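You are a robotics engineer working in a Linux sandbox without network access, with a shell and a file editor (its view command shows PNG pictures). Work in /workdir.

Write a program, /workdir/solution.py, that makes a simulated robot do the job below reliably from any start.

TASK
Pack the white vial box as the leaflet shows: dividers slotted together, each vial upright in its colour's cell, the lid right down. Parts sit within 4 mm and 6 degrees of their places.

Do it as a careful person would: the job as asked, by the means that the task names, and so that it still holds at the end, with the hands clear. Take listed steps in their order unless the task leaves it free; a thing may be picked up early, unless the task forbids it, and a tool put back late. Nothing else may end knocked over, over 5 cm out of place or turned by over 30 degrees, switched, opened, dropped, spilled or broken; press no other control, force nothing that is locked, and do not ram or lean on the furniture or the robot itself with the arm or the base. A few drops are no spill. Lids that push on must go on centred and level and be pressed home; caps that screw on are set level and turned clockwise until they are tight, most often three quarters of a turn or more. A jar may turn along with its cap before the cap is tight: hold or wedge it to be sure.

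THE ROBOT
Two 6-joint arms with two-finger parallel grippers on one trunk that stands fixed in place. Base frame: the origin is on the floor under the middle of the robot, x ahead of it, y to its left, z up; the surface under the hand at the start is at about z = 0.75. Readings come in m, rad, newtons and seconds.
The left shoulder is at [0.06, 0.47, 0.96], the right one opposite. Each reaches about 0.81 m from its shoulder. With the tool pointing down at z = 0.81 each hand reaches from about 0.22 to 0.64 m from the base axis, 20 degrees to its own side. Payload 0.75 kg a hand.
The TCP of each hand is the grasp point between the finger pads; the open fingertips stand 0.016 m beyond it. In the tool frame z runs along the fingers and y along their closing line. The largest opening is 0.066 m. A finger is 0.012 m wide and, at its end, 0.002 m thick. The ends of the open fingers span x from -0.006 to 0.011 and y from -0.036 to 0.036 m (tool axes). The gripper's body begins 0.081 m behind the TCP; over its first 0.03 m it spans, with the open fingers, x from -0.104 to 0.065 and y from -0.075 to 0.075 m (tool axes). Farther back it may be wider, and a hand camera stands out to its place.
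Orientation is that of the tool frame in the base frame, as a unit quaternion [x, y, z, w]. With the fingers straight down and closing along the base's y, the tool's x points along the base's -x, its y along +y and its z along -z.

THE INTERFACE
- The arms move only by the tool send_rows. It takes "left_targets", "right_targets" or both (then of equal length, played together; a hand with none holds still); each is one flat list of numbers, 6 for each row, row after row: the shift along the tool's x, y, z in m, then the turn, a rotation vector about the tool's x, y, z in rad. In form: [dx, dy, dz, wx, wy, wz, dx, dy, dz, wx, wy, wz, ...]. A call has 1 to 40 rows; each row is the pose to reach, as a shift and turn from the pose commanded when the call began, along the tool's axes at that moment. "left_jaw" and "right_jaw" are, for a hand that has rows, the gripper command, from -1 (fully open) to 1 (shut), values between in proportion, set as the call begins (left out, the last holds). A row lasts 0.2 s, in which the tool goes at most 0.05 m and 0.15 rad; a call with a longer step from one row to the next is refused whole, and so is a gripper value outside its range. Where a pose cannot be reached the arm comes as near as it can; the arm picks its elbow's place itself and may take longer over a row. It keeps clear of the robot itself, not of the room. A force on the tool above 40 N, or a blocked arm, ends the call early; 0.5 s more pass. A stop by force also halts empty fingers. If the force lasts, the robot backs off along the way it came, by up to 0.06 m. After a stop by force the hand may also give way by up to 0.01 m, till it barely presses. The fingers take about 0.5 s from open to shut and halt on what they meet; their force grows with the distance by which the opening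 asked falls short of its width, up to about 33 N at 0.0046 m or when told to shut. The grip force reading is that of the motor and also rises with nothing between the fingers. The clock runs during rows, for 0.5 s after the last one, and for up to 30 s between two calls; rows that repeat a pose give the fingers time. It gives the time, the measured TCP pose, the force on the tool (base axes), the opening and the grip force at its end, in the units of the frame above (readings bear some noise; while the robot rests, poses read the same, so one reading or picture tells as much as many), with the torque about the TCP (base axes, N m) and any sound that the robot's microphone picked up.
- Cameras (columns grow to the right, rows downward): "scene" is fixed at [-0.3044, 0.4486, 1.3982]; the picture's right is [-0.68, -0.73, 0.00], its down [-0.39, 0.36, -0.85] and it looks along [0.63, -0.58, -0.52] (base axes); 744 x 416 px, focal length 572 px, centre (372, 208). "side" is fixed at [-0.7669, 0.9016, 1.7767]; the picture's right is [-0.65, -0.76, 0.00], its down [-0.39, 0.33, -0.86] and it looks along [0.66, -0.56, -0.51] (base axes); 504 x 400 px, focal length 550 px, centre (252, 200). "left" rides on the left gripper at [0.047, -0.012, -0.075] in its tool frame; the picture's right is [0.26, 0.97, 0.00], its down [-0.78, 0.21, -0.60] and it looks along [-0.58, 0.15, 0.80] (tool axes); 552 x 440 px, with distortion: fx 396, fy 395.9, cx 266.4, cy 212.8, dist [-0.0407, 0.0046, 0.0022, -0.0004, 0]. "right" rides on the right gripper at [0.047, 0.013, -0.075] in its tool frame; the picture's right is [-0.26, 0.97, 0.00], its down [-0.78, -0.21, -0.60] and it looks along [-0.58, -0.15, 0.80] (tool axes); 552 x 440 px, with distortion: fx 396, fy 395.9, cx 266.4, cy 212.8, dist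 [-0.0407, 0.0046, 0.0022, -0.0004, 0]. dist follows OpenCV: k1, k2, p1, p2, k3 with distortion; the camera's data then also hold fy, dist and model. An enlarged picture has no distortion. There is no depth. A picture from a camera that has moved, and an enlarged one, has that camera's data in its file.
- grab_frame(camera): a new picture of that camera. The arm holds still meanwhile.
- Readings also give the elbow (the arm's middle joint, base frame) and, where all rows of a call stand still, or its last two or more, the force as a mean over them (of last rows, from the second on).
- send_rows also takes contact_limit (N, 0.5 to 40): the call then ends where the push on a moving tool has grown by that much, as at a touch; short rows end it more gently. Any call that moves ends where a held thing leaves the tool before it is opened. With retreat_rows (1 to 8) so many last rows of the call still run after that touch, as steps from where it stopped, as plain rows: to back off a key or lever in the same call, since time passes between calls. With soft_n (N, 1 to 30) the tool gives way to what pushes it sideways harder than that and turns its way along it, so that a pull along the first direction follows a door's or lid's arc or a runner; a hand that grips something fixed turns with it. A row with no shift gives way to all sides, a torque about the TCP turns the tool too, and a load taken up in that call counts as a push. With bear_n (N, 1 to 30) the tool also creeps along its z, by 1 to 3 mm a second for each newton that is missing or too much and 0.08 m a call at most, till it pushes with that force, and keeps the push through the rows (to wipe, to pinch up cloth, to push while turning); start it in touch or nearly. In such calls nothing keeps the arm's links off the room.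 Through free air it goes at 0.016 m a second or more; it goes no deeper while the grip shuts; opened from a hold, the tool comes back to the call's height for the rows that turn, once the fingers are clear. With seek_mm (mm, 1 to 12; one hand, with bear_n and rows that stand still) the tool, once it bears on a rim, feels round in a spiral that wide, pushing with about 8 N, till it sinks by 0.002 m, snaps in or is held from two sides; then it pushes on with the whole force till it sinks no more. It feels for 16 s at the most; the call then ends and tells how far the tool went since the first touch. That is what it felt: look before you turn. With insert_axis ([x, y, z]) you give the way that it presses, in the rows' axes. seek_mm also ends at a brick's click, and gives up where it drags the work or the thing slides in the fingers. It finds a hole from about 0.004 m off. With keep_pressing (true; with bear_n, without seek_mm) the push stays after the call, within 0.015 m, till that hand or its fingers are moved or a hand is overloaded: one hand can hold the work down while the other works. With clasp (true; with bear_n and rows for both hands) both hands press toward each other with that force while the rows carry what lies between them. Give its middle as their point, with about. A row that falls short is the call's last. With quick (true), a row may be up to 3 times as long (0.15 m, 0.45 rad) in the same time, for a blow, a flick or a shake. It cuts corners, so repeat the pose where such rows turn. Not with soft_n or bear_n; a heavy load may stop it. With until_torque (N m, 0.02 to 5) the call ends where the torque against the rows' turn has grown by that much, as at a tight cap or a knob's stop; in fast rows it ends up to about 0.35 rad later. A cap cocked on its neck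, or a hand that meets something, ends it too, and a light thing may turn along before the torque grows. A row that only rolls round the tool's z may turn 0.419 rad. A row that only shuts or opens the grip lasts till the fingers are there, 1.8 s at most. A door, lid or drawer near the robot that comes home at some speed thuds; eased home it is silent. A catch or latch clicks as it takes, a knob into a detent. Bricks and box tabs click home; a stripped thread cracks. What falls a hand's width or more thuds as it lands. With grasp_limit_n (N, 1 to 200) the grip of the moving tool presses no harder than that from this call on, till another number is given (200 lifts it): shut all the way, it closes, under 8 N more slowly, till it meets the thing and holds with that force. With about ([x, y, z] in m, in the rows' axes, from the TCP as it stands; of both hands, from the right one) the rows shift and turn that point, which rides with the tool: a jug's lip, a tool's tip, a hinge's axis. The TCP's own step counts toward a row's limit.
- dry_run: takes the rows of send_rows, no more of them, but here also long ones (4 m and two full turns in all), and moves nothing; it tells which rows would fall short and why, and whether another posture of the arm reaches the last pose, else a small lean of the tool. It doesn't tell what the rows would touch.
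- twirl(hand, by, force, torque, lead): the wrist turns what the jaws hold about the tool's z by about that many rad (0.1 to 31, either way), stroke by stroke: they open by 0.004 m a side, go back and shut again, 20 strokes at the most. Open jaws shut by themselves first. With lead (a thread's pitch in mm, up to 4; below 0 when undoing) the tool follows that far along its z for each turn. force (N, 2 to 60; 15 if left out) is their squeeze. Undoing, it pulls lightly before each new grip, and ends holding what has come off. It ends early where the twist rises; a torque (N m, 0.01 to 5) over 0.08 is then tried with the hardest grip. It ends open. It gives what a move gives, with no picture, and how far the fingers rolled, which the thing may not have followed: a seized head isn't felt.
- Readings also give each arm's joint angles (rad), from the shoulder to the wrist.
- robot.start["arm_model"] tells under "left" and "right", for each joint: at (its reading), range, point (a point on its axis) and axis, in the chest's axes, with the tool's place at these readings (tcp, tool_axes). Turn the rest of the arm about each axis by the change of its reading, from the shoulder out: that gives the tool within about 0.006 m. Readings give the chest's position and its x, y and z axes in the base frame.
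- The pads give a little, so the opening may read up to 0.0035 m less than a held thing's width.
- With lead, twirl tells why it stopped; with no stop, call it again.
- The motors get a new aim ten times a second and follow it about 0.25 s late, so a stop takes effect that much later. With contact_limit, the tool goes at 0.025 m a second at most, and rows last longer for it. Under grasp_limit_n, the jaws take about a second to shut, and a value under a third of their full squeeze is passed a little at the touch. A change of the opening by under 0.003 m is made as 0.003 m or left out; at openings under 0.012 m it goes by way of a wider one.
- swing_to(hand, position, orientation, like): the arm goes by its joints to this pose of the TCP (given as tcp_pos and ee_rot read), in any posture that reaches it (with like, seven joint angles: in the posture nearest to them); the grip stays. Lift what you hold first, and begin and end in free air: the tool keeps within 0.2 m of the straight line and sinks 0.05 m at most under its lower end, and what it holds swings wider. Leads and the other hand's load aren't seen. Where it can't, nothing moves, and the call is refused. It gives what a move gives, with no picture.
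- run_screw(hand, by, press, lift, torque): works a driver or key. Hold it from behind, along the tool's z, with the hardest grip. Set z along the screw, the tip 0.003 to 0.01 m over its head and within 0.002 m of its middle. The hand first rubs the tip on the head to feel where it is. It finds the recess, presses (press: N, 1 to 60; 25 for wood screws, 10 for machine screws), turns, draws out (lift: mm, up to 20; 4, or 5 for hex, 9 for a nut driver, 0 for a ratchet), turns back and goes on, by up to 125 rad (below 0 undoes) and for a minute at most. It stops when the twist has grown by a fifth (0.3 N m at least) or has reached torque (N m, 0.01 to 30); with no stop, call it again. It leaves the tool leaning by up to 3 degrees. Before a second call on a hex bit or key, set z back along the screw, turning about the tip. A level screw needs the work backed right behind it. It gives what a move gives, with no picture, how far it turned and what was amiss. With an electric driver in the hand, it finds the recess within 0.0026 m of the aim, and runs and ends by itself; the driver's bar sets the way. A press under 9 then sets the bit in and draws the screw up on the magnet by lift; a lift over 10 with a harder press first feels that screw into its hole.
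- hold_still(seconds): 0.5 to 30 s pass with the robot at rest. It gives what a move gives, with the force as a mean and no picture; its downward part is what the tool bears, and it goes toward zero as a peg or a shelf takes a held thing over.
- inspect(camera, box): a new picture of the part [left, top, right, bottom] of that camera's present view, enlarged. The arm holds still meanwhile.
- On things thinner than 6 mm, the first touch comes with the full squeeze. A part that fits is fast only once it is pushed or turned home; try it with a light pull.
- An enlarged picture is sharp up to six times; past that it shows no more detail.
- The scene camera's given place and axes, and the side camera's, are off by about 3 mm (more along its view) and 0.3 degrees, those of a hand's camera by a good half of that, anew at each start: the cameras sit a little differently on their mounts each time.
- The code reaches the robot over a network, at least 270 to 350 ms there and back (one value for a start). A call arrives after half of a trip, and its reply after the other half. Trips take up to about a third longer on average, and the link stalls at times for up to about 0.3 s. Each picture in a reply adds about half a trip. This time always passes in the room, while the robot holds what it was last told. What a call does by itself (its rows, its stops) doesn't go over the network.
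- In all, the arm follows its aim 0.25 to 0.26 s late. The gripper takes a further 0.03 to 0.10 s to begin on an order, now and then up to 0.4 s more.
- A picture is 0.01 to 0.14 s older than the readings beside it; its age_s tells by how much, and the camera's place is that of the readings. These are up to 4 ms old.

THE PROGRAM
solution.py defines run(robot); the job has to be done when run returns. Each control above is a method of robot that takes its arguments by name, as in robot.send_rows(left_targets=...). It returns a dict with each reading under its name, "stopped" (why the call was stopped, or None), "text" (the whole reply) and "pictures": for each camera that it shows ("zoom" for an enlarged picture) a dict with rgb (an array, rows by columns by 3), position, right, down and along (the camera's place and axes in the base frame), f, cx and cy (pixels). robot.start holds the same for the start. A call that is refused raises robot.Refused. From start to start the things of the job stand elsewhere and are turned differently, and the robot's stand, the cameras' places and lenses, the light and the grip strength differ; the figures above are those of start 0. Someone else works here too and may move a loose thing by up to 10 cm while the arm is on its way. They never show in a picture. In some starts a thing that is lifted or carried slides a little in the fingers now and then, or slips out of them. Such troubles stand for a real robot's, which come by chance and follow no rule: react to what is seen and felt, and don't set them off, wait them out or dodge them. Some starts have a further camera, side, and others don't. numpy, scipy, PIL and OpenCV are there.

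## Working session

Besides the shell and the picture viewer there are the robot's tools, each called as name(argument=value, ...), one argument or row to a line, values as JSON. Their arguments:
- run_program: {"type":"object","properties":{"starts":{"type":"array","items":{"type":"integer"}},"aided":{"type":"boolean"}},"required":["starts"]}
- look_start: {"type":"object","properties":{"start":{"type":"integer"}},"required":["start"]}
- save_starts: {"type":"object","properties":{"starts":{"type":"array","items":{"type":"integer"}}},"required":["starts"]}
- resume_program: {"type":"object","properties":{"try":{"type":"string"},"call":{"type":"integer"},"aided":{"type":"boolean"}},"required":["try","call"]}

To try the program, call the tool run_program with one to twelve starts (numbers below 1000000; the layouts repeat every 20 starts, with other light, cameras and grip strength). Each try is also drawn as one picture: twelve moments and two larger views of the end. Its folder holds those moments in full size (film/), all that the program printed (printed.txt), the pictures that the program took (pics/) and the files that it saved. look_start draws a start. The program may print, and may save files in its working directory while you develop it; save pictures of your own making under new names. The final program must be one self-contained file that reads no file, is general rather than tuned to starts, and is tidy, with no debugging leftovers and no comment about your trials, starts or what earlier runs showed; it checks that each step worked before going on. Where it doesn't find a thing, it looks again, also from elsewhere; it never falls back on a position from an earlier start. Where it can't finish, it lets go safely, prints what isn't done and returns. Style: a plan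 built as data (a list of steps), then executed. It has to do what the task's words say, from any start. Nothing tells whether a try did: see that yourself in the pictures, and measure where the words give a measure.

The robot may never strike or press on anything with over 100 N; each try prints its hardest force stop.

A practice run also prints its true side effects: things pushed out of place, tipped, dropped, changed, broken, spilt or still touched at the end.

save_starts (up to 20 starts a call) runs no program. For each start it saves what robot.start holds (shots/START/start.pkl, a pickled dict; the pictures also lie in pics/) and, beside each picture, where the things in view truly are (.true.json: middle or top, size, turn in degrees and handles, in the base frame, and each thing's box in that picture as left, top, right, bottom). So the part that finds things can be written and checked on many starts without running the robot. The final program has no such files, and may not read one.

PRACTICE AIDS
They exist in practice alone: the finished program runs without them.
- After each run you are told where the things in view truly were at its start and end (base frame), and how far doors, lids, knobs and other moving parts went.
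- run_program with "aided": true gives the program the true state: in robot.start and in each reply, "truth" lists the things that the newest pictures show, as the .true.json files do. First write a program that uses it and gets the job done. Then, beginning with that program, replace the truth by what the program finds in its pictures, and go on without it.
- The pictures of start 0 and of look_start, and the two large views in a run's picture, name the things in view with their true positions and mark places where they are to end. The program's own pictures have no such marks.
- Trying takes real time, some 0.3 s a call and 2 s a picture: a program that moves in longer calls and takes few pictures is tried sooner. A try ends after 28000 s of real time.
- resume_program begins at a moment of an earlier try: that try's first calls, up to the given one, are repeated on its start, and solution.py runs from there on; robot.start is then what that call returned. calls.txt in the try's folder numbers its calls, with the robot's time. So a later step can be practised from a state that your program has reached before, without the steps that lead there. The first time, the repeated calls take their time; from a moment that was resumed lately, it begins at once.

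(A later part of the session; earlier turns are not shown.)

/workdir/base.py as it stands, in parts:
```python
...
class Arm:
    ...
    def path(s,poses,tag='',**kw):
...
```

run_program(
  starts=[20020,21041,22062,23088,24109,25133,26155,27178,28183,29205,30231,31259],
)

```text
start 20020: the program ran to its end; ended at 1156 s after 707 calls; force stops 0; side effects: none; picture: runs/046_start20020/film.png
truly, at the start (base frame, m): white vial box middle [0.365, -0.104, 0.778], turned -65.0 degrees; long card divider middle [0.303, -0.325, 0.78], turned -87.0 degrees; short card divider middle [0.236, -0.282, 0.78], turned -87.0 degrees; short card divider middle [0.239, -0.348, 0.78], turned -87.0 degrees; short card divider middle [0.242, -0.414, 0.78], turned -87.0 degrees; white box lid middle [0.405, -0.317, 0.78], turned -83.0 degrees; red sealed vial middle [0.372, 0.165, 0.793], turned -90.0 degrees; red sealed vial middle [0.308, 0.115, 0.793], turned -90.0 degrees; yellow sealed vial middle [0.308, 0.215, 0.793], turned -90.0 degrees; yellow sealed vial middle [0.372, 0.065, 0.793], turned -90.0 degrees; green sealed vial middle [0.216, -0.127, 0.789], turned -88.0 degrees; green sealed vial middle [0.372, 0.215, 0.793], turned -90.0 degrees; blue sealed vial middle [0.372, 0.115, 0.793], turned -90.0 degrees; blue sealed vial middle [0.308, 0.165, 0.793], turned -90.0 degrees; headspace cap middle [0.555, -0.31, 0.821], turned -90.0 degrees; vial cap middle [0.554, -0.193, 0.782], turned -90.0 degrees
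truly, at the end (base frame, m): white vial box middle [0.358, -0.111, 0.778], turned -64.0 degrees; long card divider middle [0.359, -0.111, 0.778], turned -64.0 degrees; short card divider middle [0.347, -0.087, 0.778], turned -154.0 degrees; short card divider middle [0.371, -0.136, 0.778], turned -154.0 degrees; short card divider middle [0.359, -0.111, 0.778], turned -154.0 degrees; white box lid middle [0.359, -0.111, 0.809], turned -64.0 degrees; red sealed vial middle [0.327, -0.081, 0.792], turned -99.0 degrees; red sealed vial middle [0.352, -0.069, 0.792], turned -79.0 degrees; yellow sealed vial middle [0.365, -0.093, 0.792], turned 172.0 degrees; yellow sealed vial middle [0.341, -0.105, 0.792], turned -94.0 degrees; green sealed vial middle [0.377, -0.118, 0.792], turned -127.0 degrees; green sealed vial middle [0.352, -0.13, 0.792], turned -61.0 degrees; blue sealed vial middle [0.389, -0.141, 0.792], turned 131.0 degrees; blue sealed vial middle [0.365, -0.152, 0.792], turned -60.0 degrees; divider holder middle [0.31, -0.345, 0.759], turned -88.0 degrees; vial stand middle [0.34, 0.14, 0.761], turned -90.0 degrees
The box is packed.

start 21041: the program ran to its end; ended at 1089 s after 671 calls; force stops 0; side effects: none; picture: runs/046_start21041/film.png
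truly, at the start (base frame, m): white vial box middle [0.419, -0.129, 0.778], turned -78.0 degrees; long card divider middle [0.365, -0.325, 0.78], turned -69.0 degrees; short card divider middle [0.288, -0.305, 0.78], turned -69.0 degrees; short card divider middle [0.311, -0.367, 0.78], turned -69.0 degrees; short card divider middle [0.335, -0.429, 0.78], turned -69.0 degrees; white box lid middle [0.473, -0.29, 0.78], turned -18.0 degrees; red sealed vial middle [0.422, 0.165, 0.793], turned -90.0 degrees; red sealed vial middle [0.358, 0.115, 0.793], turned -90.0 degrees; yellow sealed vial middle [0.358, 0.215, 0.793], turned -90.0 degrees; yellow sealed vial middle [0.422, 0.065, 0.793], turned -90.0 degrees; green sealed vial middle [0.322, -0.125, 0.789], turned -166.0 degrees; green sealed vial middle [0.422, 0.215, 0.793], turned -90.0 degrees; blue sealed vial middle [0.422, 0.115, 0.793], turned -90.0 degrees; blue sealed vial middle [0.358, 0.165, 0.793], turned -90.0 degrees; vial stand middle [0.39, 0.14, 0.761], turned -90.0 degrees; divider holder middle [0.382, -0.341, 0.759], turned -69.0 degrees
truly, at the end (base frame, m): white vial box middle [0.407, -0.134, 0.778], turned -75.0 degrees; long card divider middle [0.407, -0.134, 0.778], turned -75.0 degrees; short card divider middle [0.407, -0.134, 0.778], turned 15.0 degrees; short card divider middle [0.414, -0.159, 0.778], turned 15.0 degrees; short card divider middle [0.4, -0.107, 0.778], turned 13.0 degrees; white box lid middle [0.408, -0.133, 0.809], turned -75.0 degrees; red sealed vial middle [0.383, -0.098, 0.792], turned -1.0 degrees; red sealed vial middle [0.41, -0.091, 0.792], turned -110.0 degrees; yellow sealed vial middle [0.417, -0.116, 0.792], turned -110.0 degrees;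 yellow sealed vial middle [0.392, -0.123, 0.792], turned 179.0 degrees; green sealed vial middle [0.423, -0.143, 0.792], turned -176.0 degrees; green sealed vial middle [0.398, -0.15, 0.792], turned -163.0 degrees; blue sealed vial middle [0.405, -0.175, 0.792], turned -50.0 degrees; blue sealed vial middle [0.431, -0.168, 0.792], turned -140.0 degrees; divider holder middle [0.38, -0.341, 0.759], turned -69.0 degrees; vial stand middle [0.389, 0.141, 0.761], turned -90.0 degrees
The box is packed.

start 22062: the program ran to its end; ended at 1069 s after 639 calls; force stops 0; side effects: none; picture: runs/046_start22062/film.png
truly, at the start (base frame, m): white vial box middle [0.371, -0.168, 0.778], turned -75.0 degrees; long card divider middle [0.322, -0.368, 0.78], turned -93.0 degrees; short card divider middle [0.26, -0.319, 0.78], turned -93.0 degrees; short card divider middle [0.257, -0.385, 0.78], turned -93.0 degrees; short card divider middle [0.254, -0.451, 0.78], turned -93.0 degrees; white box lid middle [0.431, -0.38, 0.78], turned -105.0 degrees; red sealed vial middle [0.372, 0.115, 0.793], turned -90.0 degrees; red sealed vial middle [0.308, 0.065, 0.793], turned -90.0 degrees; yellow sealed vial middle [0.308, 0.165, 0.793], turned -90.0 degrees; yellow sealed vial middle [0.355, -0.023, 0.789], turned 152.0 degrees; green sealed vial middle [0.216, -0.067, 0.789], turned 136.0 degrees; green sealed vial middle [0.372, 0.165, 0.793], turned -90.0 degrees; blue sealed vial middle [0.372, 0.065, 0.793], turned -90.0 degrees; blue sealed vial middle [0.308, 0.115, 0.793], turned -90.0 degrees; vial stand middle [0.34, 0.09, 0.761], turned -90.0 degrees; headspace cap middle [0.555, -0.36, 0.821], turned -90.0 degrees
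truly, at the end (base frame, m): white vial box middle [0.363, -0.173, 0.778], turned -76.0 degrees; long card divider middle [0.363, -0.174, 0.778], turned -76.0 degrees; short card divider middle [0.363, -0.173, 0.778], turned -166.0 degrees; short card divider middle [0.37, -0.2, 0.778], turned 13.0 degrees; short card divider middle [0.357, -0.148, 0.778], turned 14.0 degrees; white box lid middle [0.363, -0.173, 0.809], turned -76.0 degrees; red sealed vial middle [0.366, -0.133, 0.792], turned 176.0 degrees; red sealed vial middle [0.341, -0.139, 0.792], turned -122.0 degrees; yellow sealed vial middle [0.347, -0.164, 0.792], turned -163.0 degrees; yellow sealed vial middle [0.373, -0.159, 0.792], turned 179.0 degrees; green sealed vial middle [0.354, -0.191, 0.792], turned -122.0 degrees; blue sealed vial middle [0.386, -0.209, 0.792], turned -120.0 degrees; blue sealed vial middle [0.361, -0.217, 0.792], turned -141.0 degrees; divider holder middle [0.331, -0.389, 0.759], turned -93.0 degrees; headspace cap middle [0.555, -0.36, 0.821], turned -90.0 degrees; headspace cap middle [0.563, -0.412, 0.821], turned -90.0 degrees
The box is packed.

start 23088: the program ran to its end; ended at 1028 s after 642 calls; force stops 0; side effects: none; picture: runs/046_start23088/film.png
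truly, at the start (base frame, m): white vial box middle [0.423, -0.21, 0.778], turned -91.0 degrees; long card divider middle [0.354, -0.421, 0.78], turned -114.0 degrees; short card divider middle [0.312, -0.353, 0.78], turned -114.0 degrees; short card divider middle [0.286, -0.414, 0.78], turned -114.0 degrees; short card divider middle [0.259, -0.474, 0.78], turned -114.0 degrees; white box lid middle [0.445, -0.481, 0.78], turned 57.0 degrees; red sealed vial middle [0.422, 0.065, 0.793], turned -90.0 degrees; red sealed vial middle [0.358, 0.015, 0.793], turned -90.0 degrees; yellow sealed vial middle [0.358, 0.115, 0.793], turned -90.0 degrees; yellow sealed vial middle [0.415, -0.096, 0.789], turned 68.0 degrees; green sealed vial middle [0.358, -0.035, 0.793], turned -90.0 degrees; green sealed vial middle [0.422, 0.115, 0.793], turned -90.0 degrees; blue sealed vial middle [0.422, 0.015, 0.793], turned -90.0 degrees; blue sealed vial middle [0.358, 0.065, 0.793], turned -90.0 degrees; vial stand middle [0.39, 0.04, 0.761], turned -90.0 degrees; divider holder middle [0.355, -0.444, 0.759], turned -114.0 degrees
truly, at the end (base frame, m): white vial box middle [0.415, -0.213, 0.778], turned -91.0 degrees; long card divider middle [0.415, -0.212, 0.778], turned -91.0 degrees; short card divider middle [0.415, -0.212, 0.778], turned 179.0 degrees; short card divider middle [0.415, -0.239, 0.778], turned -1.0 degrees; short card divider middle [0.415, -0.185, 0.778], turned -1.0 degrees; white box lid middle [0.415, -0.212, 0.809], turned 90.0 degrees; red sealed vial middle [0.402, -0.172, 0.792], turned -154.0 degrees; red sealed vial middle [0.429, -0.172, 0.792], turned -15.0 degrees; yellow sealed vial middle [0.402, -0.199, 0.792], turned -155.0 degrees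; yellow sealed vial middle [0.428, -0.199, 0.792], turned 3.0 degrees; green sealed vial middle [0.428, -0.226, 0.792], turned -75.0 degrees; green sealed vial middle [0.401, -0.226, 0.792], turned -135.0 degrees; blue sealed vial middle [0.402, -0.252, 0.792], turned -86.0 degrees; blue sealed vial middle [0.428, -0.253, 0.792], turned -155.0 degrees; divider holder middle [0.354, -0.444, 0.759], turned -114.0 degrees; headspace cap middle [0.605, -0.41, 0.821], turned -90.0 degrees
The box is packed.

start 24109: the program ran to its end; ended at 1155 s after 706 calls; force stops 0; side effects: none; picture: runs/046_start24109/film.png
truly, at the start (base frame, m): white vial box middle [0.372, -0.082, 0.778], turned -112.0 degrees; long card divider middle [0.327, -0.271, 0.78], turned -88.0 degrees; short card divider middle [0.261, -0.227, 0.78], turned -88.0 degrees; short card divider middle [0.263, -0.293, 0.78], turned -88.0 degrees; short card divider middle [0.264, -0.359, 0.78], turned -88.0 degrees; white box lid middle [0.461, -0.264, 0.779], turned 118.0 degrees; red sealed vial middle [0.372, 0.215, 0.793], turned -90.0 degrees; red sealed vial middle [0.308, 0.165, 0.793], turned -90.0 degrees; yellow sealed vial middle [0.308, 0.265, 0.793], turned -90.0 degrees; yellow sealed vial middle [0.372, 0.115, 0.793], turned -90.0 degrees; green sealed vial middle [0.222, 0.002, 0.789], turned 88.0 degrees; green sealed vial middle [0.372, 0.265, 0.793], turned -90.0 degrees; blue sealed vial middle [0.372, 0.165, 0.793], turned -90.0 degrees; blue sealed vial middle [0.308, 0.215, 0.793], turned -90.0 degrees; divider holder middle [0.337, -0.291, 0.759], turned -88.0 degrees; headspace cap middle [0.555, -0.26, 0.821], turned -90.0 degrees
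truly, at the end (base frame, m): white vial box middle [0.349, -0.093, 0.778], turned -112.0 degrees; long card divider middle [0.349, -0.093, 0.778], turned -112.0 degrees; short card divider middle [0.349, -0.094, 0.778], turned -23.0 degrees; short card divider middle [0.339, -0.118, 0.778], turned -24.0 degrees; short card divider middle [0.359, -0.069, 0.778], turned -22.0 degrees; white box lid middle [0.35, -0.093, 0.809], turned 68.0 degrees; red sealed vial middle [0.378, -0.061, 0.792], turned 162.0 degrees; red sealed vial middle [0.353, -0.051, 0.792], turned -87.0 degrees; yellow sealed vial middle [0.343, -0.076, 0.792], turned -87.0 degrees; yellow sealed vial middle [0.366, -0.086, 0.792], turned -88.0 degrees; green sealed vial middle [0.356, -0.11, 0.792], turned 89.0 degrees; green sealed vial middle [0.331, -0.101, 0.792], turned -128.0 degrees; blue sealed vial middle [0.346, -0.135, 0.792], turned -178.0 degrees; blue sealed vial middle [0.321, -0.126, 0.792], turned -118.0 degrees; divider holder middle [0.337, -0.291, 0.759], turned -88.0 degrees; vial stand middle [0.339, 0.191, 0.761], turned -90.0 degrees
The box is packed.

start 25133: the program ran to its end; ended at 1081 s after 668 calls; force stops 0; side effects: none; picture: runs/046_start25133/film.png
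truly, at the start (base frame, m): white vial box middle [0.416, -0.093, 0.778], turned -84.0 degrees; long card divider middle [0.365, -0.322, 0.78], turned -84.0 degrees; short card divider middle [0.296, -0.283, 0.78], turned -84.0 degrees; short card divider middle [0.303, -0.348, 0.78], turned -84.0 degrees; short card divider middle [0.31, -0.414, 0.78], turned -84.0 degrees; white box lid middle [0.505, -0.373, 0.779], turned 118.0 degrees; red sealed vial middle [0.422, 0.165, 0.793], turned -90.0 degrees; red sealed vial middle [0.358, 0.115, 0.793], turned -90.0 degrees; yellow sealed vial middle [0.358, 0.215, 0.793], turned -90.0 degrees; yellow sealed vial middle [0.422, 0.065, 0.793], turned -90.0 degrees; green sealed vial middle [0.317, -0.092, 0.789], turned 111.0 degrees; green sealed vial middle [0.422, 0.215, 0.793], turned -90.0 degrees; blue sealed vial middle [0.422, 0.115, 0.793], turned -90.0 degrees; blue sealed vial middle [0.358, 0.165, 0.793], turned -90.0 degrees; vial stand middle [0.39, 0.14, 0.761], turned -90.0 degrees; vial box leaflet middle [0.613, 0.178, 0.883], turned -91.0 degrees
truly, at the end (base frame, m): white vial box middle [0.38, -0.115, 0.778], turned -85.0 degrees; long card divider middle [0.38, -0.115, 0.778], turned -85.0 degrees; short card divider middle [0.38, -0.115, 0.778], turned 5.0 degrees; short card divider middle [0.383, -0.142, 0.778], turned -175.0 degrees; short card divider middle [0.378, -0.088, 0.778], turned 5.0 degrees; white box lid middle [0.38, -0.115, 0.809], turned 96.0 degrees; red sealed vial middle [0.363, -0.077, 0.792], turned -129.0 degrees; yellow sealed vial middle [0.392, -0.1, 0.792], turned -130.0 degrees; yellow sealed vial middle [0.365, -0.104, 0.792], turned -149.0 degrees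; green sealed vial middle [0.395, -0.128, 0.792], turned 112.0 degrees; green sealed vial middle [0.367, -0.131, 0.792], turned -129.0 degrees; blue sealed vial middle [0.371, -0.158, 0.792], turned -129.0 degrees; blue sealed vial middle [0.397, -0.155, 0.792], turned -129.0 degrees; divider holder middle [0.377, -0.341, 0.759], turned -84.0 degrees; vial stand middle [0.389, 0.141, 0.761], turned -90.0 degrees; headspace cap middle [0.605, -0.31, 0.821], turned -90.0 degrees
The box is packed.

start 26155: the program ran to its end; ended at 1080 s after 664 calls; force stops 0; side effects: none; picture: runs/046_start26155/film.png
truly, at the start (base frame, m): white vial box middle [0.367, -0.175, 0.778], turned -66.0 degrees; long card divider middle [0.318, -0.361, 0.78], turned -94.0 degrees; short card divider middle [0.257, -0.311, 0.78], turned -94.0 degrees; short card divider middle [0.252, -0.377, 0.78], turned -94.0 degrees; short card divider middle [0.248, -0.443, 0.78], turned -94.0 degrees; white box lid middle [0.431, -0.346, 0.78], turned 48.0 degrees; red sealed vial middle [0.372, 0.115, 0.793], turned -90.0 degrees; red sealed vial middle [0.308, 0.065, 0.793], turned -90.0 degrees; yellow sealed vial middle [0.308, 0.165, 0.793], turned -90.0 degrees; yellow sealed vial middle [0.372, 0.015, 0.793], turned -90.0 degrees; green sealed vial middle [0.308, 0.015, 0.793], turned -90.0 degrees; green sealed vial middle [0.372, 0.165, 0.793], turned -90.0 degrees; blue sealed vial middle [0.372, 0.065, 0.793], turned -90.0 degrees; blue sealed vial middle [0.308, 0.115, 0.793], turned -90.0 degrees; headspace cap middle [0.555, -0.36, 0.821], turned -90.0 degrees; headspace cap middle [0.563, -0.412, 0.821], turned -90.0 degrees
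truly, at the end (base frame, m): white vial box middle [0.36, -0.182, 0.778], turned -66.0 degrees; long card divider middle [0.36, -0.182, 0.778], turned -66.0 degrees; short card divider middle [0.36, -0.182, 0.778], turned -156.0 degrees; short card divider middle [0.349, -0.158, 0.778], turned -156.0 degrees; short card divider middle [0.371, -0.207, 0.778], turned 24.0 degrees; white box lid middle [0.36, -0.182, 0.809], turned 114.0 degrees; red sealed vial middle [0.355, -0.141, 0.792], turned 169.0 degrees; red sealed vial middle [0.331, -0.152, 0.792], turned -130.0 degrees; yellow sealed vial middle [0.366, -0.165, 0.792], turned -130.0 degrees; yellow sealed vial middle [0.343, -0.176, 0.792], turned -110.0 degrees; green sealed vial middle [0.378, -0.189, 0.792], turned -92.0 degrees; green sealed vial middle [0.354, -0.201, 0.792], turned -151.0 degrees; blue sealed vial middle [0.364, -0.224, 0.792], turned -60.0 degrees; blue sealed vial middle [0.39, -0.215, 0.792], turned -151.0 degrees; divider holder middle [0.326, -0.382, 0.759], turned -94.0 degrees; headspace cap middle [0.555, -0.36, 0.821], turned -90.0 degrees
The box is packed.

start 27178: the program ran to its end; ended at 1060 s after 647 calls; force stops 0; side effects: none; picture: runs/046_start27178/film.png
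truly, at the start (base frame, m): white vial box middle [0.367, -0.148, 0.778], turned -91.0 degrees; long card divider middle [0.304, -0.363, 0.78], turned -85.0 degrees; short card divider middle [0.235, -0.322, 0.78], turned -85.0 degrees; short card divider middle [0.241, -0.388, 0.78], turned -85.0 degrees; short card divider middle [0.247, -0.454, 0.78], turned -85.0 degrees; white box lid middle [0.405, -0.352, 0.78], turned -156.0 degrees; red sealed vial middle [0.371, 0.107, 0.793], turned -92.0 degrees; red sealed vial middle [0.305, 0.059, 0.793], turned -92.0 degrees; yellow sealed vial middle [0.309, 0.159, 0.793], turned -92.0 degrees; yellow sealed vial middle [0.368, 0.007, 0.793], turned -92.0 degrees; green sealed vial middle [0.304, -0.054, 0.789], turned 56.0 degrees; green sealed vial middle [0.373, 0.225, 0.789], turned 154.0 degrees; blue sealed vial middle [0.369, 0.057, 0.793], turned -92.0 degrees; blue sealed vial middle [0.307, 0.109, 0.793], turned -92.0 degrees; vial stand middle [0.338, 0.083, 0.761], turned -92.0 degrees; vial box leaflet middle [0.601, 0.133, 0.883], turned -100.0 degrees
truly, at the end (base frame, m): white vial box middle [0.361, -0.152, 0.778], turned -91.0 degrees; long card divider middle [0.361, -0.153, 0.778], turned -91.0 degrees; white box lid middle [0.362, -0.152, 0.809], turned -91.0 degrees; red sealed vial middle [0.376, -0.113, 0.792], turned 162.0 degrees; red sealed vial middle [0.348, -0.111, 0.792], turned -176.0 degrees; yellow sealed vial middle [0.375, -0.139, 0.792], turned 162.0 degrees; yellow sealed vial middle [0.348, -0.138, 0.792], turned -68.0 degrees; green sealed vial middle [0.374, -0.167, 0.792], turned -30.0 degrees; green sealed vial middle [0.347, -0.166, 0.792], turned 88.0 degrees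; blue sealed vial middle [0.348, -0.192, 0.792], turned -47.0 degrees; blue sealed vial middle [0.374, -0.194, 0.792], turned -137.0 degrees; divider holder middle [0.315, -0.382, 0.759], turned -85.0 degrees; headspace cap middle [0.555, -0.36, 0.821], turned -90.0 degrees; headspace cap middle [0.563, -0.412, 0.821], turned -90.0 degrees; headspace vial middle [0.555, -0.36, 0.787], turned -90.0 degrees; headspace cap middle [0.555, -0.464, 0.821], turned -90.0 degrees
The box is packed.

start 28183: the program ran to its end; ended at 1084 s after 679 calls; force stops 0; side effects: none; picture: runs/046_start28183/film.png
truly, at the start (base frame, m): white vial box middle [0.366, -0.039, 0.778], turned -94.0 degrees; long card divider middle [0.315, -0.268, 0.78], turned -96.0 degrees; short card divider middle [0.254, -0.216, 0.78], turned -96.0 degrees; short card divider middle [0.248, -0.281, 0.78], turned -96.0 degrees; short card divider middle [0.241, -0.347, 0.78], turned -96.0 degrees; white box lid middle [0.49, -0.211, 0.775], turned 91.0 degrees; red sealed vial middle [0.372, 0.215, 0.793], turned -90.0 degrees; red sealed vial middle [0.308, 0.165, 0.793], turned -90.0 degrees; yellow sealed vial middle [0.308, 0.265, 0.793], turned -90.0 degrees; yellow sealed vial middle [0.28, 0.029, 0.789], turned -179.0 degrees; green sealed vial middle [0.236, 0.064, 0.789], turned -6.0 degrees; green sealed vial middle [0.324, 0.372, 0.789], turned 143.0 degrees; blue sealed vial middle [0.372, 0.165, 0.793], turned -90.0 degrees; blue sealed vial middle [0.308, 0.215, 0.793], turned -90.0 degrees; vial stand middle [0.34, 0.19, 0.761], turned -90.0 degrees; vial box leaflet middle [0.58, 0.23, 0.883], turned -94.0 degrees
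truly, at the end (base frame, m): white vial box middle [0.337, -0.081, 0.778], turned -94.0 degrees; long card divider middle [0.337, -0.081, 0.778], turned -94.0 degrees; short card divider middle [0.337, -0.082, 0.778], turned 176.0 degrees; short card divider middle [0.339, -0.055, 0.778], turned -4.0 degrees; short card divider middle [0.336, -0.108, 0.778], turned -4.0 degrees; white box lid middle [0.337, -0.081, 0.809], turned 86.0 degrees; red sealed vial middle [0.353, -0.041, 0.792], turned 171.0 degrees; red sealed vial middle [0.326, -0.041, 0.792], turned -119.0 degrees; yellow sealed vial middle [0.324, -0.067, 0.792], turned -68.0 degrees; yellow sealed vial middle [0.352, -0.068, 0.792], turned -167.0 degrees; green sealed vial middle [0.35, -0.096, 0.792], turned -94.0 degrees; green sealed vial middle [0.323, -0.094, 0.792], turned 166.0 degrees; blue sealed vial middle [0.322, -0.121, 0.792], turned -48.0 degrees; blue sealed vial middle [0.348, -0.123, 0.792], turned 143.0 degrees; divider holder middle [0.32, -0.289, 0.759], turned -95.0 degrees; vial stand middle [0.339, 0.191, 0.761], turned -90.0 degrees
The box is packed.

start 29205: the program ran to its end; ended at 1096 s after 669 calls; force stops 0; side effects: none; picture: runs/046_start29205/film.png
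truly, at the start (base frame, m): white vial box middle [0.42, -0.2, 0.778], turned -90.0 degrees; long card divider middle [0.362, -0.41, 0.78], turned -82.0 degrees; short card divider middle [0.291, -0.374, 0.78], turned -82.0 degrees; short card divider middle [0.301, -0.439, 0.78], turned -82.0 degrees; short card divider middle [0.31, -0.505, 0.78], turned -82.0 degrees; white box lid middle [0.493, -0.366, 0.78], turned 169.0 degrees; red sealed vial middle [0.422, 0.065, 0.793], turned -90.0 degrees; red sealed vial middle [0.358, 0.015, 0.793], turned -90.0 degrees; yellow sealed vial middle [0.358, 0.115, 0.793], turned -90.0 degrees; yellow sealed vial middle [0.301, -0.137, 0.789], turned 163.0 degrees; green sealed vial middle [0.358, -0.035, 0.793], turned -90.0 degrees; green sealed vial middle [0.422, 0.115, 0.793], turned -90.0 degrees; blue sealed vial middle [0.422, 0.015, 0.793], turned -90.0 degrees; blue sealed vial middle [0.358, 0.065, 0.793], turned -90.0 degrees; vial stand middle [0.39, 0.04, 0.761], turned -90.0 degrees; headspace cap middle [0.605, -0.41, 0.821], turned -90.0 degrees
truly, at the end (base frame, m): white vial box middle [0.409, -0.206, 0.778], turned -91.0 degrees; long card divider middle [0.409, -0.207, 0.778], turned -91.0 degrees; short card divider middle [0.409, -0.206, 0.778], turned 178.0 degrees; short card divider middle [0.409, -0.234, 0.778], turned -1.0 degrees; short card divider middle [0.409, -0.179, 0.778], turned -1.0 degrees; white box lid middle [0.41, -0.206, 0.809], turned -91.0 degrees; red sealed vial middle [0.396, -0.166, 0.792], turned -117.0 degrees; red sealed vial middle [0.423, -0.166, 0.792], turned -177.0 degrees; yellow sealed vial middle [0.395, -0.192, 0.792], turned -156.0 degrees; green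 sealed vial middle [0.421, -0.221, 0.792], turned -117.0 degrees; green sealed vial middle [0.395, -0.218, 0.792], turned -64.0 degrees; blue sealed vial middle [0.394, -0.247, 0.792], turned -107.0 degrees; blue sealed vial middle [0.422, -0.247, 0.792], turned -147.0 degrees; divider holder middle [0.372, -0.429, 0.759], turned -82.0 degrees; headspace cap middle [0.605, -0.41, 0.821], turned -90.0 degrees; headspace cap middle [0.613, -0.462, 0.821], turned -90.0 degrees
The box is packed.

start 30231: the program ran to its end; ended at 1309 s after 811 calls; force stops 0; side effects: none; picture: runs/046_start30231/film.png
truly, at the start (base frame, m): white vial box middle [0.471, -0.011, 0.778], turned -96.0 degrees; long card divider middle [0.414, -0.227, 0.78], turned -98.0 degrees; short card divider middle [0.357, -0.172, 0.78], turned -98.0 degrees; short card divider middle [0.347, -0.237, 0.78], turned -98.0 degrees; short card divider middle [0.338, -0.302, 0.78], turned -98.0 degrees; white box lid middle [0.547, -0.18, 0.779], turned 35.0 degrees; red sealed vial middle [0.472, 0.265, 0.793], turned -90.0 degrees; red sealed vial middle [0.408, 0.215, 0.793], turned -90.0 degrees; yellow sealed vial middle [0.408, 0.315, 0.793], turned -90.0 degrees; yellow sealed vial middle [0.472, 0.165, 0.793], turned -90.0 degrees; green sealed vial middle [0.436, 0.124, 0.789], turned -113.0 degrees; green sealed vial middle [0.475, 0.44, 0.789], turned 3.0 degrees; blue sealed vial middle [0.472, 0.215, 0.793], turned -90.0 degrees; blue sealed vial middle [0.408, 0.265, 0.793], turned -90.0 degrees; divider holder middle [0.421, -0.248, 0.759], turned -98.0 degrees; vial stand middle [0.44, 0.24, 0.761], turned -90.0 degrees
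truly, at the end (base frame, m): white vial box middle [0.281, -0.05, 0.778], turned -96.0 degrees; long card divider middle [0.281, -0.05, 0.778], turned 84.0 degrees; short card divider middle [0.281, -0.05, 0.778], turned -7.0 degrees; short card divider middle [0.278, -0.077, 0.778], turned -6.0 degrees; short card divider middle [0.284, -0.023, 0.778], turned -6.0 degrees; white box lid middle [0.281, -0.049, 0.809], turned 85.0 degrees; red sealed vial middle [0.27, -0.009, 0.792], turned 160.0 degrees; red sealed vial middle [0.297, -0.011, 0.792], turned -180.0 degrees; yellow sealed vial middle [0.297, -0.038, 0.792], turned -19.0 degrees; yellow sealed vial middle [0.269, -0.035, 0.792], turned -91.0 degrees; green sealed vial middle [0.292, -0.065, 0.792], turned 138.0 degrees; green sealed vial middle [0.265, -0.062, 0.792], turned -46.0 degrees; blue sealed vial middle [0.263, -0.088, 0.792], turned -110.0 degrees; blue sealed vial middle [0.291, -0.092, 0.792], turned -120.0 degrees; divider holder middle [0.42, -0.248, 0.759], turned -98.0 degrees; vial stand middle [0.438, 0.241, 0.761], turned -90.0 degrees
The box is packed.

start 31259: the program ran to its end; ended at 1224 s after 717 calls; force stops 0; side effects: none; picture: runs/046_start31259/film.png
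truly, at the start (base frame, m): white vial box middle [0.375, -0.097, 0.778], turned -80.0 degrees; long card divider middle [0.308, -0.313, 0.78], turned -95.0 degrees; short card divider middle [0.247, -0.261, 0.78], turned -95.0 degrees; short card divider middle [0.241, -0.327, 0.78], turned -95.0 degrees; short card divider middle [0.235, -0.392, 0.78], turned -95.0 degrees; white box lid middle [0.426, -0.298, 0.78], turned 97.0 degrees; red sealed vial middle [0.372, 0.165, 0.793], turned -90.0 degrees; red sealed vial middle [0.308, 0.115, 0.793], turned -90.0 degrees; yellow sealed vial middle [0.308, 0.215, 0.793], turned -90.0 degrees; yellow sealed vial middle [0.372, 0.065, 0.793], turned -90.0 degrees; green sealed vial middle [0.301, -0.094, 0.761], turned 98.0 degrees; green sealed vial middle [0.345, 0.252, 0.789], turned -84.0 degrees; blue sealed vial middle [0.372, 0.115, 0.793], turned -90.0 degrees; blue sealed vial middle [0.308, 0.165, 0.793], turned -90.0 degrees; vial stand middle [0.34, 0.14, 0.761], turned -90.0 degrees; vial box leaflet middle [0.588, 0.139, 0.883], turned -85.0 degrees
truly, at the end (base frame, m): white vial box middle [0.369, -0.101, 0.778], turned -80.0 degrees; long card divider middle [0.369, -0.101, 0.778], turned -80.0 degrees; short card divider middle [0.368, -0.101, 0.778], turned 10.0 degrees; short card divider middle [0.364, -0.075, 0.778], turned 10.0 degrees; short card divider middle [0.373, -0.127, 0.778], turned 10.0 degrees; white box lid middle [0.369, -0.1, 0.809], turned 100.0 degrees; red sealed vial middle [0.348, -0.063, 0.792], turned -106.0 degrees; red sealed vial middle [0.375, -0.058, 0.792], turned -145.0 degrees; yellow sealed vial middle [0.354, -0.089, 0.792], turned -145.0 degrees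; green sealed vial middle [0.384, -0.112, 0.792], turned 108.0 degrees; green sealed vial middle [0.358, -0.116, 0.792], turned -139.0 degrees; blue sealed vial middle [0.362, -0.143, 0.792], turned -35.0 degrees; blue sealed vial middle [0.389, -0.139, 0.792], turned -125.0 degrees; divider holder middle [0.316, -0.334, 0.759], turned -95.0 degrees; vial stand middle [0.339, 0.141, 0.761], turned -90.0 degrees; headspace cap middle [0.555, -0.31, 0.821], turned -90.0 degrees
The box is packed.
```

```bash
cd /workdir && python3 - <<'EOF'
import glob,cv2,numpy as np,os
tiles=[]
for d in sorted(glob.glob('runs/046_start*')):
    fs=sorted(glob.glob(d+'/pics/*_zoom.png'))[-10:]
    def score(f):
        h=cv2.cvtColor(cv2.imread(f),cv2.COLOR_BGR2HSV); m=(h[...,1]>110)&(h[...,2]>50); H=h[...,0]
        return min((m&((H<8)|(H>170))).sum(),(m&(H>18)&(H<34)).sum(),(m&(H>45)&(H<85)).sum(),(m&(H>100)&(H<125)).sum())
    f=max(fs,key=score); im=cv2.resize(cv2.imread(f),(414,330))
    cv2.putText(im,d[14:]+' '+os.path.basename(f)[:3],(5,20),0,.6,(255,0,255),2); tiles.append(im)
cv2.imwrite('v/inside046.png',np.vstack([np.hstack(tiles[k:k+4]) for k in (0,4,8)]))
EOF
```

```text
(no output)
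```

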